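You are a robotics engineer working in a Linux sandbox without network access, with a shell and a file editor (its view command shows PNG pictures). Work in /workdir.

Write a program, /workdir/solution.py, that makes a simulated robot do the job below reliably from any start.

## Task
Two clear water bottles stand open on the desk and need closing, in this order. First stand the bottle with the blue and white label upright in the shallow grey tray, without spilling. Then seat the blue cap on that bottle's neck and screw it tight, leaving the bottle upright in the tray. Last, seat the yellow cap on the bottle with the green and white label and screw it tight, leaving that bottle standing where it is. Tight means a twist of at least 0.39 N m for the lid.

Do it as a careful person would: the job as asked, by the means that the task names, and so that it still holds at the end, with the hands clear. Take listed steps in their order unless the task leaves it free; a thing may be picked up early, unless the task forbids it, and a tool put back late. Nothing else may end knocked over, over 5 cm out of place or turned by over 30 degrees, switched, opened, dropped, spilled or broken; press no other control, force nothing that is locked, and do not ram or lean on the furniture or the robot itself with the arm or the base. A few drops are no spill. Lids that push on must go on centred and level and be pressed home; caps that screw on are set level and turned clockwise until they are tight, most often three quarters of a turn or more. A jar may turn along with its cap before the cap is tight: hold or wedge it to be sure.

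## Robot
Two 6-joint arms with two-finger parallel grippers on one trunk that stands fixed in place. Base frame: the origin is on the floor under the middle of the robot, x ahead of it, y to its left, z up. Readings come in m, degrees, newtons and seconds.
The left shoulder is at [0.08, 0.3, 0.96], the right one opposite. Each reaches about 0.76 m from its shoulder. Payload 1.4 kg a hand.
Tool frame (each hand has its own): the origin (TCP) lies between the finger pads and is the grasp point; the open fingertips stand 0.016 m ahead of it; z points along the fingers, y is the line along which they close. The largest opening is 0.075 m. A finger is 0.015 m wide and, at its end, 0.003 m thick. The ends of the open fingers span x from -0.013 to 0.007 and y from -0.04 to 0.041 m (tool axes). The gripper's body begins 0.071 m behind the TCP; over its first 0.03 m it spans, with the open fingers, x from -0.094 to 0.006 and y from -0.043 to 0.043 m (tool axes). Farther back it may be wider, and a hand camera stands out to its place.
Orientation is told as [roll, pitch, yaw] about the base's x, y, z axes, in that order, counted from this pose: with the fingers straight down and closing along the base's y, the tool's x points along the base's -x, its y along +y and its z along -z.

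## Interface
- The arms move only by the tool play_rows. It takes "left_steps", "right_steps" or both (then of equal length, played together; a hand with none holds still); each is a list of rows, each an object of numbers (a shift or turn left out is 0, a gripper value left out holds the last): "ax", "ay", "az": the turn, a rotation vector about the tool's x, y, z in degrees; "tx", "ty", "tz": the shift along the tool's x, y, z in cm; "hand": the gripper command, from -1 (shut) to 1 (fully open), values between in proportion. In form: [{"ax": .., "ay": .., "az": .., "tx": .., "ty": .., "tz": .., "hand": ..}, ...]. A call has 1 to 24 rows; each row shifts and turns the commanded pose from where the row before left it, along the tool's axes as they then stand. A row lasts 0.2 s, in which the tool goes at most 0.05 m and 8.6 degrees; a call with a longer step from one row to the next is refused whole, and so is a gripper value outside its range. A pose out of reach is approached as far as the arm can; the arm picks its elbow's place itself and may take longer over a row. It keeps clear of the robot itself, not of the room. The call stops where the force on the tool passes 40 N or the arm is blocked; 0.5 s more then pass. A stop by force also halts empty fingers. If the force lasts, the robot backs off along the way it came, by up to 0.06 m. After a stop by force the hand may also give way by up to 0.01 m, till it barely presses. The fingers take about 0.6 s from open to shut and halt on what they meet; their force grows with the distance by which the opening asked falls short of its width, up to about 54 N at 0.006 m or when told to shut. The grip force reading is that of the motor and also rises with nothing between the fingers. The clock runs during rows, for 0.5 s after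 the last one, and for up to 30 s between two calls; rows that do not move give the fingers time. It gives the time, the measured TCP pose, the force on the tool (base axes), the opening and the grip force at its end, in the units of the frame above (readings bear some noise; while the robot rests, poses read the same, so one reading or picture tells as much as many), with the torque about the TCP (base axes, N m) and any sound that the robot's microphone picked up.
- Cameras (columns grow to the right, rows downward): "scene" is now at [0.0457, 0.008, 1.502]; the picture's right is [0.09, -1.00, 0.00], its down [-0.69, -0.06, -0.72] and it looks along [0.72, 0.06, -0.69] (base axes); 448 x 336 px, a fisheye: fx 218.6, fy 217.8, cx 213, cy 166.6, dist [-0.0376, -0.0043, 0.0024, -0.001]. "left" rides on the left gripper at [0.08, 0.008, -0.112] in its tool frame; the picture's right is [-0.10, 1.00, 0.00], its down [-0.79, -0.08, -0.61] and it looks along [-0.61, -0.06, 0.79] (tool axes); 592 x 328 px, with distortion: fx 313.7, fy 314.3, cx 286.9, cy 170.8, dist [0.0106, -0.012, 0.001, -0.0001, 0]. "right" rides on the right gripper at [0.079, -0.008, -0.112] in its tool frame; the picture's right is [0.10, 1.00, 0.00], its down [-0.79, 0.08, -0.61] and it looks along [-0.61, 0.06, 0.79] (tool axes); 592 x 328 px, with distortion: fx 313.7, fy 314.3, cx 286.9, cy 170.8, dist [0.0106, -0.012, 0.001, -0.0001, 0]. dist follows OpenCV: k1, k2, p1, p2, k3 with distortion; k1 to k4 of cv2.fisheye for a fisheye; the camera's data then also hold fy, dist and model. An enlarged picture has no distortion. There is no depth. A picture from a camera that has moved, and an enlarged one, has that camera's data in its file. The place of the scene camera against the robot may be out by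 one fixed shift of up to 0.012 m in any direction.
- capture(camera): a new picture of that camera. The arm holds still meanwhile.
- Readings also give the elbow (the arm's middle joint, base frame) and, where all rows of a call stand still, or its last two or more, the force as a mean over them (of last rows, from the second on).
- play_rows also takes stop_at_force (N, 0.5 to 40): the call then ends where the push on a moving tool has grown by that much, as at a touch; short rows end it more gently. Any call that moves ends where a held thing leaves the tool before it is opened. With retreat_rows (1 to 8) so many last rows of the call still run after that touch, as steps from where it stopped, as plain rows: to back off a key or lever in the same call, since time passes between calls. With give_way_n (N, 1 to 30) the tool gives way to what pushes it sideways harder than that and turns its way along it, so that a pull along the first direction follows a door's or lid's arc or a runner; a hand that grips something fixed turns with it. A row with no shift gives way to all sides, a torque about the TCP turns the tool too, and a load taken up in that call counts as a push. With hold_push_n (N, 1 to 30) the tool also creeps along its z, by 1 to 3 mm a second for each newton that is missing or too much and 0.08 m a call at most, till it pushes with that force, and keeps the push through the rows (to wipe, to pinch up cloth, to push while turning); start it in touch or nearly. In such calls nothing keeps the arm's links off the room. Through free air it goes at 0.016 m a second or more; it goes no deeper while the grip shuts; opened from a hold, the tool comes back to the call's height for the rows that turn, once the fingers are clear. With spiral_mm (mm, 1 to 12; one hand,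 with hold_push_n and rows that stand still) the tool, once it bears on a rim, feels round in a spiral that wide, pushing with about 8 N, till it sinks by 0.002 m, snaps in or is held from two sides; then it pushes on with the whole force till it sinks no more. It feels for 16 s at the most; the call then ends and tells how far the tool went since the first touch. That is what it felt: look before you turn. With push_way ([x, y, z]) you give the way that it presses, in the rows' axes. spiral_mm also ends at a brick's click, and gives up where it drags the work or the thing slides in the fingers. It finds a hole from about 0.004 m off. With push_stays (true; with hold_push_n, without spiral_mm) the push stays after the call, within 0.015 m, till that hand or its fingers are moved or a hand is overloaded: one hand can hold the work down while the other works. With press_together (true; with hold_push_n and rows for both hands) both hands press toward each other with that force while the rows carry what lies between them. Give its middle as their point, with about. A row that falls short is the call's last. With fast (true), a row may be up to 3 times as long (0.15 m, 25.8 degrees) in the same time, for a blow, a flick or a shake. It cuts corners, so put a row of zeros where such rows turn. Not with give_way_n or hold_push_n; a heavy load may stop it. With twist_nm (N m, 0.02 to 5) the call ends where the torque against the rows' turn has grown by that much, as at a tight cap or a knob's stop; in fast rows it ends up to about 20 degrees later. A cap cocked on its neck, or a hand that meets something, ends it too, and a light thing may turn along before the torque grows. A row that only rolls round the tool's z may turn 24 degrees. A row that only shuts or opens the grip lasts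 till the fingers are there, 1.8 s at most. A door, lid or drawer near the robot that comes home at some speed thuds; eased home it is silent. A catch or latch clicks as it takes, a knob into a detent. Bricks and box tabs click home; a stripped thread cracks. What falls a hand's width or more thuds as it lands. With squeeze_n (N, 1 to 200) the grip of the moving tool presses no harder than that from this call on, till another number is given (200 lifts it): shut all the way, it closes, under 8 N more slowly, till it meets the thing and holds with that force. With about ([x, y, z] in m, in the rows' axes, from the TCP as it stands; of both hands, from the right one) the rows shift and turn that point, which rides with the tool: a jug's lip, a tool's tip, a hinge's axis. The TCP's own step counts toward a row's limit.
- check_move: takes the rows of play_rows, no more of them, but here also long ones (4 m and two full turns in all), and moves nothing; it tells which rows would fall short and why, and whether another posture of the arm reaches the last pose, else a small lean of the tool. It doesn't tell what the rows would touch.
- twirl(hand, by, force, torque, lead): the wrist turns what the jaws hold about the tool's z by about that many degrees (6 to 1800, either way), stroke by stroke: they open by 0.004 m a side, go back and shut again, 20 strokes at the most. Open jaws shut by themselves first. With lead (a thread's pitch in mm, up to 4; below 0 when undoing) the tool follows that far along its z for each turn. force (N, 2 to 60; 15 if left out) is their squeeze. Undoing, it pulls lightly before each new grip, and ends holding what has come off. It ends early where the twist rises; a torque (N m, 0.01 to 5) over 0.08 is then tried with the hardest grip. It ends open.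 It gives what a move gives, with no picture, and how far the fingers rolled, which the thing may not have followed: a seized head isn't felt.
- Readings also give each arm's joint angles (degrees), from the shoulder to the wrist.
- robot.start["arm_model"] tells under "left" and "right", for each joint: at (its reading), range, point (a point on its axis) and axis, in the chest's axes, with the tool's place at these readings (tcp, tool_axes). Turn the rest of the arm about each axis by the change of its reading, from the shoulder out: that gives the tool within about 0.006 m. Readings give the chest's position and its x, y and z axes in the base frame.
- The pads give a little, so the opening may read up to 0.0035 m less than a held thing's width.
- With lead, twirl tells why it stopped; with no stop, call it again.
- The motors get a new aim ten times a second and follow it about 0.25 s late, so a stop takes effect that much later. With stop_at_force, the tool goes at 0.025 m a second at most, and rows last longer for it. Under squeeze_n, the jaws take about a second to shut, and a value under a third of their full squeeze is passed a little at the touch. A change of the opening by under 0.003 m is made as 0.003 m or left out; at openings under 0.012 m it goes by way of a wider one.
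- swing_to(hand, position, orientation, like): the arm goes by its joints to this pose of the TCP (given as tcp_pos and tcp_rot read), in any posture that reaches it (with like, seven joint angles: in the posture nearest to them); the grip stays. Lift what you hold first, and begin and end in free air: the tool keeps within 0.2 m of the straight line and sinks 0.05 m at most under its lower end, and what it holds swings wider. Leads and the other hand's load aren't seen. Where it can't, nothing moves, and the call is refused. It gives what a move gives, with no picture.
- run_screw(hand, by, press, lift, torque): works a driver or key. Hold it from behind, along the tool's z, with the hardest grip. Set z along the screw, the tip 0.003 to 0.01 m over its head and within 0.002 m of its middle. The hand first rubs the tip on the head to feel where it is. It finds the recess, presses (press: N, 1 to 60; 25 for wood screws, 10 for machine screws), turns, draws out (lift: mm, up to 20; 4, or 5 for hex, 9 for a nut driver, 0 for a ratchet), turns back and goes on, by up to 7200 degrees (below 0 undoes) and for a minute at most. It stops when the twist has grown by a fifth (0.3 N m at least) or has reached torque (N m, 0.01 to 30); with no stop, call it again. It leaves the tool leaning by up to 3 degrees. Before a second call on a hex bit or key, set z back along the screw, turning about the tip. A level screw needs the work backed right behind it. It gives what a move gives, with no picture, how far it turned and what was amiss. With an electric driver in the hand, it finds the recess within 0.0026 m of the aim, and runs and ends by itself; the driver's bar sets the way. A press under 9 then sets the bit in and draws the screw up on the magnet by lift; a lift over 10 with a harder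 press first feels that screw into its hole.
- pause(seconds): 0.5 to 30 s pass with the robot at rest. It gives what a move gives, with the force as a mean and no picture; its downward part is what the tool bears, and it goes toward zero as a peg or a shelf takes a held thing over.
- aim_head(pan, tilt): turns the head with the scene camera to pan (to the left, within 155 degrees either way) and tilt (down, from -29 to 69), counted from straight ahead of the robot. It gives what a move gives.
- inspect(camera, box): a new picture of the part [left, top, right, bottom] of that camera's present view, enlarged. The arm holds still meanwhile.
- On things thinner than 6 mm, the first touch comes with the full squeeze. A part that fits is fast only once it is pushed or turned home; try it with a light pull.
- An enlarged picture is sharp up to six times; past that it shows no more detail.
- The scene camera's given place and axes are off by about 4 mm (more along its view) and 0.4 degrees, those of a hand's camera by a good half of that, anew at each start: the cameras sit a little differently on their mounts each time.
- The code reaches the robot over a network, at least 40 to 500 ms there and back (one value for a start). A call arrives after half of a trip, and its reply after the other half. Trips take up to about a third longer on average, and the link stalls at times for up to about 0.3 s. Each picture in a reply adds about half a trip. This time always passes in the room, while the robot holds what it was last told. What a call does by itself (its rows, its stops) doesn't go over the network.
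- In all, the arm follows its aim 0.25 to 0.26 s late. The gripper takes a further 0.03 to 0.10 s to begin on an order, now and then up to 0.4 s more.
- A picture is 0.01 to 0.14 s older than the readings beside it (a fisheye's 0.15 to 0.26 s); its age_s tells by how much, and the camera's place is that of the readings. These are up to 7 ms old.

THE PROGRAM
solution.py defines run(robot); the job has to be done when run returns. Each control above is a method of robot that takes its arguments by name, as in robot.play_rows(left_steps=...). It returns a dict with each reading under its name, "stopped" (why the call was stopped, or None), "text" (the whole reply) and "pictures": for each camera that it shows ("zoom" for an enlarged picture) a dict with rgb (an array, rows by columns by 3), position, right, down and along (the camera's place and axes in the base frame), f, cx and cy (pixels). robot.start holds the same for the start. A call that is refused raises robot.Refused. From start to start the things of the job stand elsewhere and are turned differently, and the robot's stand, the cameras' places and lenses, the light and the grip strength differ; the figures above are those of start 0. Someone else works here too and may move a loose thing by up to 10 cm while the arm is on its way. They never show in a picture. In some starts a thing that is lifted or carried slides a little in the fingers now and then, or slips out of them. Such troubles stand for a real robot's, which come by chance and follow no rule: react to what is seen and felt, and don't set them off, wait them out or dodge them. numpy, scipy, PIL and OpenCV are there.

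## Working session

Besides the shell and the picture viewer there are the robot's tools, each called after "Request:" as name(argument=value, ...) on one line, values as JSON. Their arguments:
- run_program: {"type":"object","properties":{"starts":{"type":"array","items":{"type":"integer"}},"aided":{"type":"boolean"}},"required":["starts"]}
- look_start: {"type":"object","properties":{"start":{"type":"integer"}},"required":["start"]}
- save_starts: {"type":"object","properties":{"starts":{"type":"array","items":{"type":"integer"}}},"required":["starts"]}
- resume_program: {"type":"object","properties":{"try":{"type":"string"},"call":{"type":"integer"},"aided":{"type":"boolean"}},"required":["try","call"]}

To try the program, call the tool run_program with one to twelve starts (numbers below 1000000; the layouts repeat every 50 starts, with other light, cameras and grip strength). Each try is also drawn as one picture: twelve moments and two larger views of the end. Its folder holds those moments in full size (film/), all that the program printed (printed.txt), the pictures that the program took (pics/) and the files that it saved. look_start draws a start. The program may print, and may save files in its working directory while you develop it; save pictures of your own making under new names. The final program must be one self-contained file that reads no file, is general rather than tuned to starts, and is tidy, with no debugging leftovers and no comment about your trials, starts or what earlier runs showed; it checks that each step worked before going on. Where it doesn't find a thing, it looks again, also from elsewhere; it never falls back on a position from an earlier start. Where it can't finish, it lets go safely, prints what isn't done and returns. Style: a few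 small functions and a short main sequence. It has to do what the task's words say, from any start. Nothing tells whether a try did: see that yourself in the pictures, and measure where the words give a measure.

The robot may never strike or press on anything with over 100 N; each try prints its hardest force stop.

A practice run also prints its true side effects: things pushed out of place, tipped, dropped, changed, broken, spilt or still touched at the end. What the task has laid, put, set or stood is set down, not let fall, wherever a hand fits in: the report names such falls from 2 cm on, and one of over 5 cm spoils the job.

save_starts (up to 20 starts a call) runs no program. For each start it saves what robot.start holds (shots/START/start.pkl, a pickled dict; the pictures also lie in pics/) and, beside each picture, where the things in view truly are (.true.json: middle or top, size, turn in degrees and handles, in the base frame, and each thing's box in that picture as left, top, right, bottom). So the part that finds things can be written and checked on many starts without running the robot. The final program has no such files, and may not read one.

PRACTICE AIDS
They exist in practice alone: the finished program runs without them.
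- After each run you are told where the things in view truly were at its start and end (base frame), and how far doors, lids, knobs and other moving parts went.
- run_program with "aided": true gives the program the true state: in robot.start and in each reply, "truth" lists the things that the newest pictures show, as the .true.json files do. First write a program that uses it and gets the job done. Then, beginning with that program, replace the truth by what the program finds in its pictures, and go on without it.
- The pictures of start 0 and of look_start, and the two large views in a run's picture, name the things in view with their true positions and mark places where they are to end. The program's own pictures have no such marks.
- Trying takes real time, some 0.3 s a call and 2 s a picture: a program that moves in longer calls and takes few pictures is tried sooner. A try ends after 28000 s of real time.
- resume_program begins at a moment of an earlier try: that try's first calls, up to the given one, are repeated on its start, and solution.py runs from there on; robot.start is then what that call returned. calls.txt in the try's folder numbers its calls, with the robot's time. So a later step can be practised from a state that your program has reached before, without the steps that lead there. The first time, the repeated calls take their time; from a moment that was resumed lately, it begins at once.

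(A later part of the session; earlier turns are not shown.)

```bash
cd /workdir && ls -la . src dev && wc -l src/*.py && cat mk.sh lg.sh dev/hooks.py dev/s11.py
```

```text
.:
total 3764
drwxr-xr-x 10 agent agent    4096 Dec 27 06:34 .
drwxr-xr-x 22 root  root     4096 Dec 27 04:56 ..
drwxr-xr-x  2 agent agent    4096 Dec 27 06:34 dev
-rw-r--r--  1 agent agent     878 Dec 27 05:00 lay.py
-rwxr-xr-x  1 agent agent     245 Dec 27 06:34 lg.sh
-rw-r--r--  1 agent agent 1155211 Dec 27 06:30 m.png
-rw-r--r--  1 agent agent 2584147 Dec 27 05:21 m1.png
-rwxr-xr-x  1 agent agent     139 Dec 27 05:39 mk.sh
drwxr-xr-x  2 agent agent    4096 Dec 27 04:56 pics
drwxr-xr-x 54 agent agent    4096 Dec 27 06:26 runs
drwxr-xr-x 32 agent agent    4096 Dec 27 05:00 shots
-rw-r--r--  1 agent agent   53442 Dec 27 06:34 solution.py
drwxr-xr-x  2 agent agent    4096 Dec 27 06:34 src
drwxr-xr-x  2 agent agent    4096 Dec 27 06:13 src_old1
drwxr-xr-x  2 agent agent    4096 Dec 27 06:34 src_old2
drwxr-xr-x  3 agent agent    4096 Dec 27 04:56 start0

dev:
total 240
drwxr-xr-x  2 agent agent 4096 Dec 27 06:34 .
drwxr-xr-x 10 agent agent 4096 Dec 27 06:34 ..
-rw-r--r--  1 agent agent 1836 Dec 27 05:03 base.py
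-rw-r--r--  1 agent agent  918 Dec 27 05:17 camx.py
-rw-r--r--  1 agent agent 1035 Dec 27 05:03 chk_cam.py
-rw-r--r--  1 agent agent 1919 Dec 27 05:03 e1.py
-rw-r--r--  1 agent agent  751 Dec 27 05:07 e2.py
-rw-r--r--  1 agent agent  912 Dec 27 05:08 e3.py
-rw-r--r--  1 agent agent 1162 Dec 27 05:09 e4.py
-rw-r--r--  1 agent agent  577 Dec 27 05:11 e5.py
-rw-r--r--  1 agent agent  689 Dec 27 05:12 e6.py
-rw-r--r--  1 agent agent  572 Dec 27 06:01 embed.py
-rw-r--r--  1 agent agent 3007 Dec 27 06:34 hooks.py
-rw-r--r--  1 agent agent 1875 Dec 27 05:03 kin.py
-rw-r--r--  1 agent agent  502 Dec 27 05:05 layouts.py
-rw-r--r--  1 agent agent  397 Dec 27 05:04 mont.py
-rw-r--r--  1 agent agent  974 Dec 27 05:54 p1.py
-rw-r--r--  1 agent agent 1107 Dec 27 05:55 p2.py
-rw-r--r--  1 agent agent 1122 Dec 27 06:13 p3.py
-rw-r--r--  1 agent agent  678 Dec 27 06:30 p4.py
-rw-r--r--  1 agent agent 1013 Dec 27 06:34 p5.py
-rw-r--r--  1 agent agent  529 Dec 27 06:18 pick.py
-rw-r--r--  1 agent agent  569 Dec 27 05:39 s1.py
-rw-r--r--  1 agent agent 1166 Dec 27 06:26 s10.py
-rw-r--r--  1 agent agent   14 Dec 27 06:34 s11.py
-rw-r--r--  1 agent agent 1776 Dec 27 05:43 s2.py
-rw-r--r--  1 agent agent  825 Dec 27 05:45 s3.py
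-rw-r--r--  1 agent agent  934 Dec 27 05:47 s4.py
-rw-r--r--  1 agent agent  374 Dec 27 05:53 s5.py
-rw-r--r--  1 agent agent 1369 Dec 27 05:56 s6.py
-rw-r--r--  1 agent agent 1371 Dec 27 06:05 s7.py
-rw-r--r--  1 agent agent  118 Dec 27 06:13 s8.py
-rw-r--r--  1 agent agent 1425 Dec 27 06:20 s9.py
-rw-r--r--  1 agent agent  786 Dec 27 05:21 show.py
-rw-r--r--  1 agent agent 5690 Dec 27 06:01 state.py
-rw-r--r--  1 agent agent 3959 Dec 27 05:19 survey.py
-rw-r--r--  1 agent agent  408 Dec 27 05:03 t1.py
-rw-r--r--  1 agent agent  985 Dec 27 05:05 t2.py
-rw-r--r--  1 agent agent  669 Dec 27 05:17 t3.py
-rw-r--r--  1 agent agent 4076 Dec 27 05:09 util.py
-rw-r--r--  1 agent agent 1677 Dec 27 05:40 v0.py
-rw-r--r--  1 agent agent  572 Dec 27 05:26 v1.py
-rw-r--r--  1 agent agent  328 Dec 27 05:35 v10.py
-rw-r--r--  1 agent agent  420 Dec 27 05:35 v11.py
-rw-r--r--  1 agent agent  872 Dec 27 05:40 v12.py
-rw-r--r--  1 agent agent  506 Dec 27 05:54 v13.py
-rw-r--r--  1 agent agent  317 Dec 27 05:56 v14.py
-rw-r--r--  1 agent agent  329 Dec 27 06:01 v15.py
-rw-r--r--  1 agent agent  660 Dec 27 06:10 v16.py
-rw-r--r--  1 agent agent  508 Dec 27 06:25 v17.py
-rw-r--r--  1 agent agent 1661 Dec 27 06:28 v18.py
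-rw-r--r--  1 agent agent 2865 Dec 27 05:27 v2.py
-rw-r--r--  1 agent agent  962 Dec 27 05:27 v3.py
-rw-r--r--  1 agent agent 1463 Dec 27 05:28 v4.py
-rw-r--r--  1 agent agent  717 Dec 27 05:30 v5.py
-rw-r--r--  1 agent agent 1708 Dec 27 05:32 v6.py
-rw-r--r--  1 agent agent  785 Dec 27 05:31 v7.py
-rw-r--r--  1 agent agent 1004 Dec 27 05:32 v8.py
-rw-r--r--  1 agent agent 1838 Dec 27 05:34 v9.py

src:
total 72
drwxr-xr-x  2 agent agent 4096 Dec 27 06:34 .
drwxr-xr-x 10 agent agent 4096 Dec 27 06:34 ..
-rw-r--r--  1 agent agent 2251 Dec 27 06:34 a_geom.py
-rw-r--r--  1 agent agent 6645 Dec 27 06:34 b_arm.py
-rw-r--r--  1 agent agent 7315 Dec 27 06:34 c_see.py
-rw-r--r--  1 agent agent 7448 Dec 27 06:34 d_move.py
-rw-r--r--  1 agent agent 2744 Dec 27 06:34 e_rig.py
-rw-r--r--  1 agent agent 3843 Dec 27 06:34 f_find.py
-rw-r--r--  1 agent agent 7567 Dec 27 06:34 g_bottle.py
-rw-r--r--  1 agent agent 4261 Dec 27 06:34 h_cap.py
-rw-r--r--  1 agent agent 6904 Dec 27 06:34 i_close.py
-rw-r--r--  1 agent agent 1443 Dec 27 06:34 j_main.py
   68 src/a_geom.py
  130 src/b_arm.py
  150 src/c_see.py
  151 src/d_move.py
   53 src/e_rig.py
   90 src/f_find.py
  150 src/g_bottle.py
   99 src/h_cap.py
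  136 src/i_close.py
   41 src/j_main.py
 1068 total
#!/bin/bash
cd /workdir; cat src/[a-z]_*.py dev/hooks.py "$@" > solution.py; python3 -c "import ast;ast.parse(open('solution.py').read())"
#!/bin/bash
# usage: lg.sh run start [extra grep -v pattern]
grep -v "^    reach\|park miss${3:+\\|$3}" /workdir/runs/$1_start$2/log.txt | sed 's/ off \[.*//; s/; the commanded pose is now the measured one//; s/  */ /g; s/\[ /[/g' | cut -c1-175


# ================= practice logging (not part of the program)
import pickle,sys,traceback
_log=open('log.txt','w'); LOG=[]; TAG=['']; LAST={}
np.set_printoptions(precision=4,suppress=True,linewidth=220)
def log(*a): print(*a,file=_log,flush=True)
def mm(v): return np.round(1000*np.asarray(v,float),1)
class Spy:
    def __init__(s,robot): s._r=robot; s.start=robot.start; s.Refused=robot.Refused; s.n=0; LAST['reply']=robot.start; LAST['spy']=s
    def __getattr__(s,name):
        f=getattr(s._r,name)
        def call(**k):
            r=f(**k); s.n+=1; LAST['clock']=r.get('clock',LAST.get('clock'))
            if 'left_tcp_pos' in r: LAST['reply']=r
            if r.get('pictures'):
                fr=sys._getframe(1); names=[]
                while fr and len(names)<4: names.append(fr.f_code.co_name); fr=fr.f_back
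                LAST['truth']=r.get('truth')
                for key,pic in r['pictures'].items():
                    LOG.append(dict(tag=TAG[0] or '/'.join(n for n in names[::-1] if n not in('look','<listcomp>','run','_run')),n=s.n,cam=k.get('camera'),pic=pic,truth=r.get('truth'),read={a:b for a,b in LAST['reply'].items() if a not in('pictures','truth','text')}))
            else:
                extra=[l for l in r.get('text','').split('\n') if not l.startswith(('clock','left_','right_','chest','head')) and 'joints allow' not in l]
                if extra: log(f'  [{s.n}]',name,' | '.join(extra)[:330])
            return r
        return call
def true(name,p):
    ts=[t for t in (LAST.get('truth') or []) if t['name']==name and 'centre' in t]
    return min(ts,key=lambda t:np.linalg.norm(np.array(t['centre'])-p)) if ts else dict(centre=[np.nan]*3,tilt=-1,yaw=0,foot_top_z=[0,0])
def wrap(f):
    def g(robot):
        AIDED[0]=bool(robot.start.get('truth'))
        try: f(Spy(robot))
        except Exception: log(traceback.format_exc()); print('CRASH',traceback.format_exc()[-90:])
        finally: log('end clock',LAST.get('clock'),'calls',LAST['spy'].n); pickle.dump(LOG,open('log.pkl','wb'))
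    return g

def peek(g,tag,place,arms=(),heading=0):
    if not AIDED[0]: return
    if tag!='sweep' or not LAST.get('truth') or np.isnan(true('lid',place)['centre'][0]): TAG[0]='peek '+tag; g.look('scene',place,.06); TAG[0]=''
    b=true('water bottle',place); c=true('lid',place); bc=np.array(b['centre']); cc=np.array(c['centre']); d=cc-bc
    log(f'  PEEK {tag} [{LAST["spy"].n}] bottle',mm(bc),'tilt',b['tilt'],'yaw',b['yaw'],'| cap along/left/rise',mm([d@level(heading),d@level(heading+90),d[2]-.095]),'tilt',c['tilt'],'rel',(c['yaw']-b['yaw'])%360,*[f'| {a.side[0]} miss {mm(a.aim[0]-a.pose[0])}' for a in arms])
def peek2(g,look=False):
    if not AIDED[0]: return
    if look: TAG[0]='peek'; g.look('scene',np.array([.48,-.08,.85]),.25); TAG[0]=''
    t=true('grey battery tray',np.zeros(3)); b=true('water bottle',np.array([.45,-.25,.86]))
    log('  PEEK bottle-tray',mm(np.array(b['centre'])-t['centre']),'tilt',b['tilt'],b['foot_top_z'])
AIDED=[False]
run=wrap(run)
```

```bash
cd /workdir && cat src/a_geom.py src/b_arm.py
```

```text
"""Stands the blue bottle in the tray, then screws the caps onto the blue and the green bottle.

One hand steadies a bottle while the other, leaning outwards for reach, turns the cap about the
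neck in short strokes. The scene camera finds the things; the hand cameras guide the last stretch.
"""
from contextlib import suppress
from functools import partial

import cv2
import numpy as np
from scipy.ndimage import map_coordinates
from scipy.spatial.transform import Rotation

UP = np.array([0.0, 0.0, 1.0])
FINGERS_DOWN = np.diag([-1.0, 1.0, -1.0])

# Sizes of the things (m); heights on a bottle count from its foot.
DESK = 0.76
BOTTLE_R, BOTTLE_H = 0.032, 0.213
LABEL_Z, LABEL_H = 0.0895, 0.0475
RING_Z, RING_H, RING_R, RING_TOP_R = 0.2015, 0.0037, 0.015, 0.0137
CAP_R, CAP_EDGE, CAP_H = 0.0152, 0.0008, 0.0124
TRAY_L, TRAY_W, TRAY_H, TRAY_FLOOR = 0.15, 0.08, 0.012, 0.003
CAP_OF = {'blue': 'blue', 'green': 'yellow'}  # by the colour of the label


class Trouble(Exception):
    """A step did not work out."""


# ---------------------------------------------------------------- geometry

def turn(vector):
    return Rotation.from_rotvec(vector).as_matrix()


def turn_of(matrix):
    return Rotation.from_matrix(matrix).as_rotvec()


def unit(v):
    return v / np.linalg.norm(v, axis=-1, keepdims=True)


def tool_axes(heading, lean):
    """Axes of a hand whose fingers lean from straight down towards a heading (degrees)."""
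    return Rotation.from_euler('ZY', [heading, -lean], degrees=True).as_matrix() @ FINGERS_DOWN


def level(heading):
    return np.array([np.cos(np.radians(heading)), np.sin(np.radians(heading)), 0.0])


def between(a, b, step=0.02, angle=5.0):
    """Poses along the straight way from pose a to pose b, without a."""
    spin = turn_of(b[1] @ a[1].T)
    n = int(max(np.linalg.norm(b[0] - a[0]) / step, np.degrees(np.linalg.norm(spin)) / angle)) + 1
    return [(a[0] + (b[0] - a[0]) * k / n, turn(spin * k / n) @ a[1]) for k in range(1, n + 1)]


def swung(pose, centre, degrees):
    """The pose turned about the upright line through centre."""
    spin = turn(np.radians(degrees) * UP)
    return centre + spin @ (pose[0] - centre), spin @ pose[1]


def shifted(pose, shift):
    return pose[0] + shift, pose[1]


# ---------------------------------------------------------------- arm model

BASE = {'left': np.array([0.06, 0.3, 0.96]), 'right': np.array([0.06, -0.3, 0.96])}
OTHER = {'left': 'right', 'right': 'left'}
SHOULDER, UPPER, FORE, FORE_BEND, WRIST, HAND, CRANK = 0.02, 0.264, 0.2523, 13.76, 0.0737, 0.167, 0.043
LOWEST = np.array([-100.0, -80.0, FORE_BEND, -88.0, -88.0, -118.0])
HIGHEST = np.array([100.0, 118.0, 165.0, 88.0, 88.0, 118.0])
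# Balls (x, y, z, radius in the tool frame) that cover the hand with its camera, and one shut finger.
HAND_BALLS = np.array([(-0.043, 0, z, 0.036) for z in (-0.167, -0.135, -0.105)]
                      + [(x, y, -0.084, 0.021) for x in (-0.076, -0.044, -0.012) for y in (-0.025, 0.025)]
                      + [(-0.088, 0, -0.115, 0.024), (0.012, 0, -0.12, 0.012), (0.045, 0, -0.12, 0.012),
                         (0.087, 0, -0.12, 0.02)])
FINGER_BALLS = np.array([(x, 0.025, -0.068, 0.017) for x in (-0.068, -0.04, -0.01)]
                        + [(-0.045, 0.012, -0.044, 0.016), (-0.014, 0.014, -0.042, 0.016),
                           (-0.015, 0.006, -0.018, 0.013), (-0.002, 0.002, 0.006, 0.008)])
WIDE, NARROW = 0.075, 0.046  # openings for a bottle and for a cap
SAFE_GAP = 0.025


def joints_for(side, poses):
    """Joint angles (heading, shoulder, elbow, wrist pitch, wrist yaw, roll) per pose; a straight elbow out of reach."""
    p, axes = np.array([a for a, _ in poses]), np.array([a for _, a in poses])
    wrist = p - HAND * axes[:, :, 2] - CRANK * axes[:, :, 0] - BASE[side]
    heading = np.arctan2(wrist[:, 1], wrist[:, 0])
    local = turn(-heading[:, None] * UP) @ axes
    pitch = np.arctan2(local[:, 0, 2], local[:, 2, 2]) % (2 * np.pi)
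    yaw = np.arcsin(np.clip(local[:, 1, 2], -1, 1))
    rest = Rotation.from_euler('YX', np.c_[pitch, -yaw]).inv().as_matrix() @ local
    out = np.hypot(wrist[:, 0], wrist[:, 1]) - SHOULDER - WRIST * np.sin(pitch)
    high = wrist[:, 2] - WRIST * np.cos(pitch)
    cosine = (out ** 2 + high ** 2 - UPPER ** 2 - FORE ** 2) / (2 * UPPER * FORE)
    bend = np.arccos(np.clip(cosine, -1, 1))
    shoulder = np.arctan2(out, high) - np.arctan2(FORE * np.sin(bend), UPPER + FORE * np.cos(bend))
    elbow = bend + np.radians(FORE_BEND)
    roll = np.arctan2(rest[:, 1, 0], rest[:, 0, 0])
    return np.degrees(np.c_[heading, shoulder, elbow, pitch - shoulder - elbow, yaw, roll])


def skeleton(side, joints):
    """Per row of joint angles: the points from shoulder to hand root, the wrist motor, and the tool's pose."""
    heading, shoulder, elbow, pitch, yaw, roll = np.radians(np.atleast_2d(joints)).T
    out = np.c_[np.cos(heading), np.sin(heading), 0 * heading]

    def link(angle):
        return np.sin(angle)[:, None] * out + np.cos(angle)[:, None] * UP

    total = shoulder + elbow + pitch
    links = [BASE[side] + SHOULDER * out, UPPER * link(shoulder),
             FORE * link(shoulder + elbow - np.radians(FORE_BEND)), WRIST * link(total)]
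    points = np.cumsum(links, axis=0)
    axes = Rotation.from_euler('ZYX', np.c_[heading, total, -yaw]).as_matrix() @ turn(roll[:, None] * UP)
    motor = points[3] + 0.06 * link(total - np.pi / 2)
    return points, motor, points[3] + HAND * axes[:, :, 2] + CRANK * axes[:, :, 0], axes


def poses_of(side, joints):
    return list(zip(*skeleton(side, joints)[2:]))


def arm_balls(side, joints, opening):
    """Balls (x, y, z, radius) that cover the arm, per row of joint angles."""
    points, motor, p, axes = skeleton(side, joints)
    links = [points[i] + t * (points[i + 1] - points[i]) for i in (0, 1) for t in (0.2, 0.4, 0.6, 0.8, 1)]
    finger = FINGER_BALLS + [0, opening / 2, 0, 0]
    shape = np.vstack([HAND_BALLS, finger, finger * [1, -1, 1, 1]])
    hand = p[:, None] + shape[:, :3] @ axes.transpose(0, 2, 1)
    centres = np.concatenate([np.stack(links + [motor], axis=1), hand], axis=1)
    radii = np.r_[np.full(len(links) + 1, 0.045), shape[:, 3]]
    return np.dstack([centres, np.broadcast_to(radii, centres.shape[:2])])


def bottle_balls(foot):
    shape = [(z, 0.034) for z in np.arange(0.02, 0.15, 0.025)] + [(0.175, 0.024), (0.2, 0.02)]
    return np.array([[*(foot + z * UP), r] for z, r in shape])


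def gap(balls, obstacles):
    """Least distance between each row's balls and the obstacle balls."""
    d = np.linalg.norm(balls[:, :, None, :3] - obstacles[:, :3], axis=-1)
    return (d - balls[:, :, None, 3] - obstacles[:, 3]).min(axis=(1, 2))


def slack(joints):
    """Degrees left to the nearest joint limit, per row; those of the stretched elbow count for less."""
    return np.minimum((joints - LOWEST) / [1, 1, 3.5, 1, 1, 1], HIGHEST - joints).min(axis=1)


def room(side, joints, opening, obstacles):
    """Clearance of the arm per row of joint angles; -1 where it is out of reach or too near the desk."""
    balls = arm_balls(side, joints, opening)
    bulky = balls[:, balls[0, :, 3] > 0.015]
    above_desk = (bulky[:, :, 2] - bulky[:, :, 3]).min(axis=1) > DESK + 0.015
    return np.where((slack(joints) > 1) & above_desk, gap(balls, obstacles), -1)


def bearing(side, point):
    return np.degrees(np.arctan2(*(point - BASE[side])[1::-1]))


def merit(side, poses, opening, obstacles):
    """How good a run of poses is: its clearance up to a comfortable one, less for nearness to joint limits."""
    joints = joints_for(side, poses)
    return min(room(side, joints, opening, obstacles).min(), 0.04) - 0.002 * max(0.0, 12 - slack(joints).min())


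def joint_line(corners):
    rows = [np.linspace(a, b, int(np.max(np.abs(b - a) * [1.5, 1.5, 1.2, 1, 1, 1]) / 4.5) + 2)[1:]
            for a, b in zip(corners, corners[1:])]
    return np.vstack(rows)


def route(side, start, goal, opening, obstacles):
    """Joint angles from start to goal: directly, or by lifting the arm at either end."""
    ends = room(side, np.array([start, goal]), opening, obstacles)
    lifts = [np.array([0, -a, b, 0, 0, 0]) for a, b in ((0, 0), (15, 0), (30, 0), (20, 20), (40, 20), (0, -20))]
    best = None
    for first in lifts:
        for last in lifts:
            way = joint_line([start, start + first, goal + last, goal])
            wanted = np.minimum(SAFE_GAP, np.minimum(ends[0] + np.abs(way - start).max(axis=1) * 0.001,
                                                     ends[1] + np.abs(way - goal).max(axis=1) * 0.001))
            lack = max(0.0, (wanted - room(side, way, opening, obstacles)).max())
            cost = len(way) + 5000 * lack
            if best is None or cost < best[0]:
                best = cost, lack, way
    if best[1] > 0.015:
        raise Trouble(f'the {side} arm has no clear way')
    return best[2]
```

```bash
cd /workdir && cat src/c_see.py src/d_move.py
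```

```text
# ---------------------------------------------------------------- seeing

COARSE, FINE = (0.003, 0.0015, 0.0008), (0.002, 0.001, 0.0004)


def camera_pose(picture):
    axes = np.array([picture[k] for k in ('right', 'down', 'along')], float).T
    return np.array(picture['position'], float), Rotation.from_matrix(axes).as_matrix()


class View:
    """An undistorted picture with its camera, as maps of how blue, yellow, green, white or dark grey it is."""

    def __init__(self, picture):
        self.position, self.axes = camera_pose(picture)
        self.f, self.centre = picture['f'], np.array([picture['cx'], picture['cy']])
        r, g, b = cv2.split(cv2.GaussianBlur(picture['rgb'].astype(np.float32), (0, 0), 0.7))
        total = r + g + b + 80
        self.maps = {'blue': 5 * np.maximum(b - r, 0) / total,
                     'yellow': 5.5 * np.maximum(np.minimum(r, g) - b, 0) / total,
                     'green': 10 * np.maximum(g - np.maximum(r, b), 0) / total,
                     'white': 1.5 * np.log(np.minimum(np.minimum(r, g), b) + 30),
                     'grey': 8 * (b - r) / total - np.log(r + 30)}

    def pixels(self, points):
        p = (points - self.position) @ self.axes
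        return self.centre + self.f * p[..., :2] / np.maximum(p[..., 2:], 1e-3)

    def sample(self, tone, points):
        return map_coordinates(self.maps[tone], np.moveaxis(self.pixels(points), -1, 0)[::-1], order=1, cval=np.nan)

    def facing(self, places, ups):
        """For each place, axes (rows) that point towards the camera, sideways and up."""
        side = unit(np.cross(ups, self.position - places))
        return np.stack([np.cross(side, ups), side, np.broadcast_to(ups, side.shape)], axis=1)

    def match(self, shape, places, axes):
        """Per place and edge of the shape: how well the picture shows that edge there (-1 to 1)."""
        edges = [self.sample(tone, places[:, None] + a @ axes) - self.sample(tone, places[:, None] + b @ axes)
                 for tone, a, b in shape]
        return np.column_stack([np.tanh(np.nan_to_num(edge)).mean(axis=1) for edge in edges])

    def box(self, place, depth, across):
        """Half edges of a box that is so deep along the line of sight to a place, and so wide across it."""
        along = unit(place - self.position)
        side = unit(np.cross(along, UP))
        return np.array([depth * along, across * side, across * np.cross(along, side)])


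# A shape is a list of edges (tone, points just inside, points just outside), `reach` off the true edge.
# Round shapes are told in the axes that face the camera.

def arc(radius, height, first=-65, last=65, count=12):
    a = np.radians(np.linspace(first, last, count))
    return np.c_[radius * np.cos(a), radius * np.sin(a), np.full(count, height)]


def flanks(radius, low, high):
    return np.vstack([arc(radius, z, -84, 84, 2) for z in np.linspace(low, high, 4)])


def cap_shape(tone, reach):
    top, side, r = CAP_H / 2, CAP_H / 2 - 0.003, CAP_R - CAP_EDGE
    return [(tone, arc(r - reach, reach - top), arc(r + reach, -reach - top)),
            (tone, arc(r - reach, top - reach, 120, 240), arc(r + reach, top + reach, 120, 240)),
            (tone, flanks(CAP_R - reach, -side, side), flanks(CAP_R + reach, -side, side))]


def ring_shape(tone, reach):
    inward, top = min(reach, RING_H / 2), RING_H / 2
    return [(tone, arc(RING_R - inward / 2, inward - top), arc(RING_R + reach / 2, -reach - top)),
            (tone, arc(RING_TOP_R + inward / 2, top - inward), arc(RING_TOP_R - reach / 2, top + reach)),
            (tone, flanks(RING_R - inward, -top / 2, top / 2), flanks(RING_R + reach, -top / 2, top / 2))]


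def label_shape(tone, reach, side=0):
    """The whole label, or only its left (-1) or right (1) half."""
    low, high = -LABEL_H / 2, LABEL_H / 2
    edges = [(tone, arc(BOTTLE_R, low + reach), arc(BOTTLE_R, low - reach)),
             ('white', arc(BOTTLE_R, high - reach), arc(BOTTLE_R, high + reach)),
             ('white', flanks(BOTTLE_R - reach, -0.008, 0.012), flanks(BOTTLE_R + reach, -0.008, 0.012))]
    return [(colour, a[side * a[:, 1] >= 0], b[side * b[:, 1] >= 0]) for colour, a, b in edges]


def bottle_shape(label, reach, side=0):
    """The label, which is its middle, and the ring below the neck."""
    rise = (RING_Z - LABEL_Z) * UP
    ring = ring_shape(CAP_OF[label], reach)
    return label_shape(label, reach, side) + [(tone, a + rise, b + rise) for tone, a, b in (ring[0], ring[2])]


def tray_shape(towards, reach):
    """The tray's outline: the foot of the walls that face the camera, and the top of the others."""
    edges = []
    for out, along in (([1, 0, 0], [0, 1, 0]), ([0, 1, 0], [1, 0, 0])):
        half = np.array([TRAY_L, TRAY_W, 0]) / 2
        for way in np.array([out, np.negative(out)]):
            line = way * half + np.linspace(-0.8, 0.8, 12)[:, None] * half * along
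            line[:, 2] = 0 if towards @ way > 0 else TRAY_H
            edges.append(('grey', line - reach * way, line + reach * way))
    return edges


# Per kind of round thing: its shape, the radius that a picture of it takes in, and how finely it is fitted.
KINDS = {'cap': (cap_shape, 0.022, FINE), 'ring': (ring_shape, 0.022, FINE),
         'label': (label_shape, 0.06, COARSE), 'bottle': (bottle_shape, 0.12, COARSE)}


def support(edges):
    """One score per row of edge qualities, which prefers all edges fairly seen to a few well seen."""
    return np.sqrt(np.maximum(edges + 0.03, 0)).mean(axis=1)


def evolve(score, size, reaches, count=120):
    """The point of the cube ±1 that scores best, by differential evolution with ever finer edges."""
    rng = np.random.default_rng(0)
    crowd = rng.uniform(-1, 1, (6000, size))
    crowd = crowd[np.argsort(-score(crowd, reaches[0]))[:count]]
    for reach, rounds in zip(reaches, (8, 15, 60)):
        scores = score(crowd, reach)
        for _ in range(rounds):
            lead = crowd[rng.choice(np.argsort(-scores)[:count // 6], count)]
            a, b = crowd[rng.integers(count, size=(2, count))]
            young = np.clip(crowd + rng.uniform(0.3, 0.9, (count, 1)) * (lead - crowd + a - b), -1, 1)
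            trial = score(young, reach)
            crowd[trial > scores] = young[trial > scores]
            scores = np.maximum(trial, scores)
    return crowd[np.argmax(scores)]


def fit(view, shape, place, box, tilt, reaches):
    """Middle, axis and edge qualities of a round shape within a box round a place, tilted by up to `tilt`."""
    def poses(x):
        places = place + x[:, :3] @ box
        return places, view.facing(places, unit(UP + np.radians(tilt) * x[:, 3:] @ np.eye(3)[:2]))

    best = poses(evolve(lambda x, reach: support(view.match(shape(reach), *poses(x))), 5, reaches)[None])
    return best[0][0], best[1][0, 2], view.match(shape(reaches[-1]), *best)[0]


def fit_tray(view, place, spread):
    """Middle, lengthwise direction and edge qualities of the tray near a place."""
    def poses(x):
        return place + x * [spread, spread, 0], turn(-0.6 * x[:, 2:] * UP)

    shape = partial(tray_shape, view.position - place)
    best = poses(evolve(lambda x, reach: view.match(shape(reach), *poses(x)).mean(axis=1), 3, COARSE)[None])
    return best[0][0], best[1][0, 0], view.match(shape(COARSE[0]), *best)[0]


# ---------------------------------------------------------------- moving

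PARK = np.array([12.0, -25.0, 110.0, 55.0, 0.0, 0.0])
STIFFNESS = np.array([80, 80, 100, 10, 10, 10]) / np.degrees(1) ** 2  # N m per square degree
FRICTION = np.array([0.15, 0.6, 0.4, 0.4, 0.3, 0.25])  # degrees by which each joint trails


def row(start, end):
    step = np.r_[100 * (end[0] - start[0]) @ start[1], np.degrees(turn_of(start[1].T @ end[1]))]
    return dict(zip(('tx', 'ty', 'tz', 'ax', 'ay', 'az'), step.tolist()))


class Arm:
    """One arm. Its command runs ahead of its aim by what friction and load take from the soft joints,
    and its camera tells how far the hand truly is from where it is read."""

    def __init__(self, rig, side):
        self.rig, self.side = rig, side
        self.settle()
        self.sense, self.trim = np.zeros(6), np.zeros(6)  # per joint: the way it last moved, its learnt lag
        self.offset, self.skew = np.zeros(3), np.eye(3)
        self.cap_from = None  # the place from which it took the cap that it holds, and its lean there

    def settle(self):
        """Takes the measured pose for the commanded one, as the robot does at a stop."""
        self.command, self.target = self.reading, self.joints
        self.weight = 0.0  # borne by the hand (N); below zero it presses down

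    def read(self, name):
        return self.rig.reply[f'{self.side}_{name}']

    @property
    def reading(self):
        axes = Rotation.from_euler('xyz', self.read('tcp_rot'), degrees=True).as_matrix() @ FINGERS_DOWN
        return np.array(self.read('tcp_pos')), axes

    @property
    def joints(self):
        return joints_for(self.side, [self.reading])[0]

    @property
    def pose(self):
        return self.corrected(self.reading)

    @property
    def aim(self):
        return self.corrected(poses_of(self.side, self.target)[0])

    def corrected(self, pose):
        return pose[0] + self.offset, pose[1] @ self.skew

    def point(self, held):
        return self.pose[0] + self.pose[1] @ held

    def in_hand(self, point):
        return (point - self.pose[0]) @ self.pose[1]

    def joints_at(self, poses):
        return joints_for(self.side, [(p - self.offset, axes @ self.skew.T) for p, axes in poses])

    def send(self, rows, **options):
        self.rig.reply = self.rig.robot.play_rows(**{f'{self.side}_steps': rows}, **options)
        return self.rig.reply['stopped']

    def lead(self, joints, weight):
        """Makes these joint angles the target, and gives those that have to be commanded for it."""
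        self.sense = np.clip(self.sense + (joints - self.target) / 0.2, -1, 1)
        self.target, self.weight = joints, weight
        heights = skeleton(self.side, joints + np.vstack([np.zeros(6), np.eye(6)]))[2][:, 2]
        sag = weight * (heights[1:] - heights[0]) / STIFFNESS
        return joints + self.trim + sag + self.sense * FRICTION * (1 + abs(weight) / 12)

    def play(self, joints, weight=None, **options):
        """Moves through rows of joint angles while the load changes to `weight`; says if the twist ended it."""
        weights = np.linspace(self.weight, self.weight if weight is None else weight, len(joints) + 1)[1:]
        way = poses_of(self.side, [self.lead(*pair) for pair in zip(joints, weights)])
        way = [pose for a, b in zip([self.command] + way, way) for pose in between(a, b, 0.04, 8)]
        for first in range(0, len(way), 24):
            part = way[first:first + 24]
            stopped = self.send([row(a, b) for a, b in zip([self.command] + part, part)], **options)
            if stopped:
                for arm in self.rig.arms.values():
                    arm.settle()
                if 'torque grew' in stopped:
                    return True
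                raise Trouble(f'the {self.side} arm was {stopped.split(";")[0]}')
            self.command = part[-1]
        return False

    def go(self, pose, step=0.015):
        self.play(self.joints_at(between(self.aim, pose, step)))

    def shift(self, shift, step=0.015):
        self.go(shifted(self.aim, shift), step)

    def bear(self, weight):
        self.play([self.target] * 6, weight)

    def reach(self, pose, tolerance=0.001):
        """Goes to a pose nearby and trims the joints until the hand is on it."""
        self.go(pose)
        for _ in range(4):
            miss = self.target - self.joints
            log('    reach', mm(self.aim[0] - self.pose[0]), miss.round(1), 'trim', self.trim.round(1))
            if np.linalg.norm(self.aim[0] - self.pose[0]) < tolerance and np.abs(miss).max() < 700 * tolerance:
                return
            self.sense = np.clip(self.sense + miss / 0.5, -1, 1)
            self.trim = np.clip(self.trim + 0.6 * miss, -2, 2)
            self.play([self.target])

    def travel(self, goal):
        """Goes to the goal joint angles by a short way that keeps clear of the bottles and the other arm."""
        self.trim = np.zeros(6)
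        self.play(route(self.side, self.target, goal, self.read('gripper_width'), self.rig.obstacles(self.side)))

    def park(self, joints=PARK):
        """Goes to joint angles that are told for the left arm, and drops what the camera had corrected."""
        goal = joints * ([1, 1, 1, 1, 1, 1] if self.side == 'left' else [-1, 1, 1, 1, -1, -1])
        self.offset, self.skew = np.zeros(3), np.eye(3)
        if np.abs(goal - self.target).max() > 0.01:
            self.travel(goal)
            p, axes = self.command  # rows are relative, so each stop leaves an error; an absolute move ends it
            angles = Rotation.from_matrix(axes @ FINGERS_DOWN).as_euler('xyz', degrees=True)
            with suppress(self.rig.robot.Refused):
                self.rig.reply = self.rig.robot.swing_to(hand=self.side, position=p.tolist(),
                                                         orientation=angles.tolist(), like=self.read('joint angles'))
            log('  park miss', (self.target - self.joints).round(1))

    def grip(self, opening, **options):
        """Sets the fingers to an opening (m) and gives the width they reach."""
        self.send([{'hand': float(np.clip(2 * opening / WIDE - 1, -1, 1))}], **options)
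        return self.read('gripper_width')

    def see(self, kind, tone, place, depth, across, tilt=4):
        """The middle and axis of a thing that should be near a place, as the hand's camera shows them."""
        shape, radius, reaches = KINDS[kind]
        view = self.rig.look(self.side, place, radius + across)
        middle, up, quality = fit(view, partial(shape, tone), place, view.box(place, depth, across), tilt, reaches)
        log(f'  see {kind} [{LAST["spy"].n}]', mm(middle - place), np.degrees(up[:2]).round(1), quality.round(2), 'tool', mm((middle - self.pose[0]) @ self.pose[1]), 'off', mm(self.offset), np.degrees(turn_of(self.skew)).round(1))
        if quality.mean() < 0.2:
            raise Trouble(f'the {tone} {kind} is not where it was')
        return middle, up

    def align(self, kind, tone, place, depth, across, trust):
        """Corrects the hand's pose until a thing shows at its place and, as far as its axis is trusted, upright."""
        middle, up = self.see(kind, tone, place, depth, across, 8)
        (p, axes), righting = self.pose, turn(trust * np.cross(up, UP))
        self.skew = self.skew @ axes.T @ righting @ axes
        self.offset = self.offset + place - p - righting @ (middle - p)
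```

```bash
cd /workdir && cat src/e_rig.py src/f_find.py src/g_bottle.py
```

```text
# ---------------------------------------------------------------- the robot and what it knows of the desk

class Rig:
    """The robot with its arms and cameras, where the bottles were last seen, and which have a cap on."""

    def __init__(self, robot):
        self.robot, self.reply = robot, robot.start
        self.arms = {side: Arm(self, side) for side in BASE}
        self.lenses = dict(robot.start['pictures'])
        self.mounts = {}
        for side, arm in self.arms.items():
            (p, axes), (position, camera) = arm.reading, camera_pose(self.lenses[side])
            self.mounts[side] = (position - p) @ axes, axes.T @ camera
        self.feet, self.capped = {}, set()

    def unfold(self):
        """Lifts both arms straight up, parks them and turns the head to the desk."""
        for arm in self.arms.values():
            arm.play(joint_line([arm.target, arm.target + [0, -35, 0, 0, 0, 0]]))
            arm.park()
        self.reply = self.robot.aim_head(pan=0, tilt=52)
        self.reply = self.robot.pause(seconds=1.5)
        self.lenses['scene'] = self.robot.capture(camera='scene')['pictures']['scene']

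    def bottles(self, but=None):
        return [bottle_balls(foot) for label, foot in self.feet.items() if label != but]

    def obstacles(self, side, but=None):
        other = self.arms[OTHER[side]]
        return np.vstack(self.bottles(but) + [arm_balls(other.side, other.joints, other.read('gripper_width'))[0]])

    def zoom(self, camera, pixel, half):
        size = np.array(self.lenses[camera]['rgb'].shape[1::-1])
        half = np.clip(half, 28, size.min() / 2)
        middle = np.clip(pixel + [self.lenses[camera]['cx'], self.lenses[camera]['cy']], half, size - half)
        box = np.r_[middle - half, middle + half].astype(int).tolist()
        return View(self.robot.inspect(camera=camera, box=box)['pictures']['zoom'])

    def look(self, camera, place, radius):
        """An enlarged picture of all that lies within a radius of a place."""
        f = self.lenses[camera]['f']
        if camera == 'scene':
            position, axes = camera_pose(self.lenses[camera])
            ray = (place - position) @ axes
            distance = np.linalg.norm(ray)
            return self.zoom(camera, f * np.arccos(ray[2] / distance) * unit(ray[:2]), f * radius / distance)
        (p, tool), (read_p, read_tool) = self.arms[camera].pose, self.arms[camera].reading
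        ray = ((place - p) @ tool - self.mounts[camera][0]) @ self.mounts[camera][1]
        view = self.zoom(camera, f * ray[:2] / max(ray[2], 0.01), f * radius / np.linalg.norm(ray))
        view.position, view.axes = p + tool @ read_tool.T @ (view.position - read_p), tool @ read_tool.T @ view.axes
        return view


# ---------------------------------------------------------------- finding things

TILES = np.array([(0.5, y, DESK + 0.04) for y in (-0.3, 0.0, 0.3)])
LOOKOUTS = np.array([(5.0, -5.0, 95.0, 80.0, -25.0, 0.0), (-25.0, 5.0, 85.0, 80.0, 15.0, 0.0)])


def likely_places(views, shape, height, facing=True, count=3):
    """The few places, at a height over the desk, where the shape fits best."""
    grid = np.stack(np.meshgrid(np.arange(0.26, 0.78, 0.003), np.arange(-0.5, 0.5, 0.003), DESK + height), -1)
    grid = grid.reshape(-1, 3)
    scores = np.zeros(len(grid))
    for view in views:
        shown = np.all(np.abs(view.pixels(grid) / view.maps['blue'].shape[::-1] - 0.5) < 0.5, axis=1)
        edges = view.match(shape, grid[shown], view.facing(grid[shown], UP) if facing else np.eye(3))
        scores[shown] = np.maximum(scores[shown], edges.mean(axis=1) + edges.min(axis=1))
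    places = []
    for _ in range(count):
        places.append(grid[np.argmax(scores)])
        scores[np.linalg.norm(grid - places[-1], axis=1) < 0.03] = 0
    return places


def find_bottle(label, rig, camera, views):
    """The foot and the axis of a bottle, or None."""
    for place in likely_places(views, bottle_shape(label, 0.003), LABEL_Z):
        view = rig.look(camera, place + 0.03 * UP, 0.12)
        middle, up, quality = fit(view, partial(bottle_shape, label), place, np.diag([0.02, 0.02, 0]), 6, COARSE)
        log('  find', label, mm(middle), np.degrees(up[:2]).round(1), quality.round(2))
        if np.all(quality > [0.08, 0.15, -1, 0.35, -1]):
            return middle - LABEL_Z * UP, up
    return None


def find_cap(tone, rig, camera, views):
    """The middle of a cap that lies on the desk, or None."""
    for place in likely_places(views, cap_shape(tone, 0.003), CAP_H / 2):
        view = rig.look(camera, place, 0.05)
        middle, _, quality = fit(view, partial(cap_shape, tone), place, np.diag([0.012, 0.012, 0]), 0, COARSE)
        log('  find cap', tone, mm(middle), quality.round(2))
        if quality.min() > 0.3:
            return middle
    return None


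def find_tray(rig, camera, views):
    """The middle of the tray and its lengthwise direction, or None."""
    for place in likely_places(views, tray_shape(np.array([-1, 1, 0]), 0.004), 0, facing=False):
        middle, along, quality = fit_tray(rig.look(camera, place, 0.11), place, 0.02)
        log('  find tray', mm(middle), along.round(3), quality.round(2))
        if np.all(np.sort(quality)[1:] > [0.3, 0.6, 0.6]):
            return middle, along
    return None


def overview(rig, camera='scene'):
    return [rig.look(camera, place, 0.24) for place in TILES]


def look_from(arm, lookout, finder):
    """Looks for a thing with a hand's camera, which takes its bearings from the nearest bottle."""
    arm.park(lookout)
    for label in sorted(arm.rig.feet, key=lambda name: np.linalg.norm(arm.rig.feet[name] - arm.pose[0]))[:1]:
        with suppress(Trouble):
            arm.align('bottle', label, arm.rig.feet[label] + LABEL_Z * UP, 0.03, 0.05, 1)
    found = finder(arm.rig, arm.side, overview(arm.rig, arm.side))
    arm.park()
    return found


def search(rig, views, name, finder):
    """What the finder finds in the head's pictures or, failing that, from the hands' lookouts."""
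    found = finder(rig, 'scene', views)
    for lookout in LOOKOUTS:
        for arm in rig.arms.values():
            if found is None:
                found = look_from(arm, lookout, finder)
    if found is None:
        raise Trouble(f'the {name} is not to be seen')
    return found


def survey(rig):
    """Pictures of the desk; notes where the bottles stand."""
    views = overview(rig)
    rig.feet.clear()
    for label in CAP_OF:
        rig.feet[label], _ = search(rig, views, f'{label} bottle', partial(find_bottle, label))
    return views


# ---------------------------------------------------------------- handling a bottle

HOLDS = [(75, 0.1), (80, 0.11), (85, 0.12), (90, 0.13)]  # lean of the hand and height of its grip
STANDOFF, CARRY_HEIGHT, BOTTLE_WEIGHT = 0.1, 0.024, 4.7
STRETCH = 4  # poses, a centimetre apart, between two looks at a carried bottle


def hold_pose(foot, heading, hold, back=0.0):
    return foot + hold[1] * UP - back * level(heading), tool_axes(heading, hold[0])


def hold_options(side, foot, hold, obstacles):
    """Merit and heading of the ways in which a hand can come to a bottle; the less awkward the better."""
    ahead = bearing(side, foot)
    return [(merit(side, [hold_pose(foot, ahead + off, hold, back) for back in np.linspace(0, STANDOFF, 4)], WIDE,
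                   obstacles) - 1e-4 * (abs(off) + 2 * (hold[0] - HOLDS[0][0])), ahead + off)
            for off in range(-70, 71, 5)]


def grip_bottle(arm, label, heading, hold):
    """Brings the open hand round a bottle, guided by its camera, and closes it."""
    foot = arm.rig.feet[label]
    arm.grip(WIDE)
    arm.travel(joints_for(arm.side, [hold_pose(foot, heading, hold, STANDOFF)])[0])
    for kind, doubt, trust, back in (('bottle', 0.035, 1, 0.045), ('label', 0.012, 0, 0)):
        arm.align(kind, label, foot + LABEL_Z * UP, doubt, doubt, trust)
        arm.reach(hold_pose(foot, heading, hold, back), 0.0015)
    if abs(arm.grip(0, squeeze_n=45) - 2 * BOTTLE_R) > 0.006:
        raise Trouble(f'the {arm.side} hand missed the {label} bottle')


def at_bottle(arm):
    """Whether the hand is down in the posture for holding a bottle."""
    return arm.aim[1][2, 2] > -0.4 and arm.aim[0][2] < DESK + BOTTLE_H


def release_bottle(arm):
    arm.grip(WIDE)
    arm.play([arm.target], 0.0)
    arm.shift(-STANDOFF * unit(arm.aim[1][:, 2] * [1, 1, 0]))


def carrying(start, goal, headings, hold, bulge):
    """Poses that carry a bottle from one foot place to another, on a way that bulges sideways."""
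    side, stretches = np.cross(UP, unit(goal - start)), int(np.linalg.norm(goal - start) / (0.01 * STRETCH)) + 1
    return [hold_pose(start + t * (goal - start) + bulge * np.sin(np.pi * t) * side + CARRY_HEIGHT * UP,
                      headings[0] + t * (headings[1] - headings[0]), hold)
            for t in np.linspace(0, 1, stretches * STRETCH + 1)]


def plan_carry(rig, goal):
    """The arm, its heading at the blue bottle, its hold, and its way to the goal, where the head must see it."""
    foot, plans = rig.feet['blue'], []
    sight = np.degrees(np.arctan2(goal[1], goal[0]))
    for side in BASE:
        obstacles = rig.obstacles(side, but='blue')
        for hold in HOLDS[:2]:
            take, first = max(hold_options(side, foot, hold, obstacles))
            put, last = max((score - 3e-4 * max(0, 75 - abs(heading - sight)), heading)
                            for score, heading in hold_options(side, goal, hold, obstacles))
            for bulge in (0, -0.06, 0.06, -0.12, 0.12):
                way = carrying(foot, goal, (first, last), hold, bulge)
                passing = min(np.linalg.norm((p - rig.feet['green'])[:2]) for p, _ in way) - 2 * BOTTLE_R
                scores = [take, put, min(passing, merit(side, way, WIDE, obstacles)) - 0.05 * abs(bulge)]
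                plans.append((min(scores) + 0.1 * sum(scores), side, first, hold, way))
    score, side, heading, hold, way = max(plans, key=lambda plan: plan[0])
    log('carry plan', round(score, 4), side, heading - bearing(side, foot), hold, mm(way[len(way)//2][0] - (way[0][0] + way[-1][0]) / 2))
    if score < 0:
        raise Trouble('there is no room to carry the blue bottle')
    return rig.arms[side], heading, hold, way


def slide(arm, hold):
    """How far the carried bottle has slid down in the fingers, by its label's blue edge; 0.03 where that is gone."""
    drops = np.linspace(-0.008, 0.03, 77)
    places = arm.pose[0] + (LABEL_Z - hold[1] - drops)[:, None] * UP
    view = arm.rig.look(arm.side, places[-1], 0.05)
    edge = view.match(label_shape('blue', 0.001)[:1], places, view.facing(places, UP))[:, 0]
    log('  slide', mm(drops[np.argmax(edge)]), edge.max().round(2), 'miss', mm(arm.aim[0] - arm.pose[0]), arm.read('gripper_width'))
    return drops[np.argmax(edge)] if edge.max() > 0.2 else drops[-1]


def set_down(arm, height):
    """Lowers the bottle until the hand is at this height over the desk, hands its weight over and lets go."""
    arm.shift((DESK + height - 0.002 - arm.aim[0][2]) * UP, 0.003)
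    arm.bear(-0.5)
    arm.grip(WIDE)
    arm.bear(0)


def off_tray(tray, place):
    """How far a place lies outside the tray's edge."""
    middle, along = tray
    return max(abs((place - middle) @ along) - TRAY_L / 2, abs((place - middle) @ np.cross(UP, along)) - TRAY_W / 2)


def carry(arm, hold, way, tray):
    """Carries the bottle in short stretches and gives how far it has slid; if far, it is set down off the tray."""
    off = np.array([off_tray(tray, p) for p, _ in way])
    clear = np.flatnonzero(off >= min(off.max(), BOTTLE_R + 0.015))
    for at in range(0, len(way), STRETCH):
        drop = slide(arm, hold)
        if drop > 0.012:
            nearest = clear[np.argmin(abs(clear - (at - STRETCH / 2)))]
            arm.go(shifted(way[nearest], (at not in clear) * drop * UP), 0.008)
            set_down(arm, hold[1] + drop)
            raise Trouble('the blue bottle slid in the fingers')
        arm.play(arm.joints_at([shifted(pose, drop * UP) for pose in way[at:at + STRETCH + 1]]))
    return drop


def centre_over_tray(arm, height, tray):
    """Moves the bottle, held at this height, until the head sees it upright over the tray; says if it does."""
    for _ in range(4):
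        label = arm.pose[0] + (LABEL_Z - height) * UP
        view = arm.rig.look('scene', label - 0.02 * UP, 0.15)
        seen, _, edges = fit_tray(view, tray[0], 0.02)
        half = partial(bottle_shape, 'blue', side=view.facing(label[None], UP)[0, 1] @ arm.pose[1][:, 2])
        middle, up, quality = fit(view, half, label, view.box(label, 0.002, 0.025), 7, COARSE)
        log('  over: tray', mm(seen - tray[0]), edges.round(2), 'bottle', mm(middle - label), np.degrees(up[:2]).round(1), quality.round(2)); peek2(arm.rig)
        if np.sort(edges)[2] < 0.5 or np.any(quality < [0.04, 0.08, -1, 0.4, -1]):
            return False
        miss = (seen - middle + LABEL_Z * up) * [1, 1, 0]
        if abs(miss @ np.cross(UP, tray[1])) < 0.003 and abs(miss @ tray[1]) < 0.015 and up[2] > 0.998:
            return True
        righting = turn(0.6 * np.cross(up, UP))
        arm.reach((arm.pose[0] + miss + height * (righting @ up - up), righting @ arm.pose[1]), 0.002)
    return False


def stand_in_tray(rig):
    """Stands the blue bottle in the tray, unless the head sees that it does so already."""
    views = survey(rig)
    tray = search(rig, views, 'tray', find_tray)
    log('  placed', mm(rig.feet['blue'] - tray[0])); peek2(rig)
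    if off_tray(tray, rig.feet['blue']) < 0.006 - BOTTLE_R:
        return True
    arm, heading, hold, way = plan_carry(rig, tray[0])
    grip_bottle(arm, 'blue', heading, hold)
    arm.bear(BOTTLE_WEIGHT)
    arm.go(way[0], 0.003); peek2(rig, True)
    drop = carry(arm, hold, way, tray)
    if not centre_over_tray(arm, hold[1] + drop, tray):
        set_down(arm, hold[1] + carry(arm, hold, way[::-1], tray))
        raise Trouble('the blue bottle and the tray are not where they should be')
    set_down(arm, hold[1] + drop + TRAY_FLOOR); peek2(rig, True)
    rig.feet['blue'] = tray[0]
    return False
```

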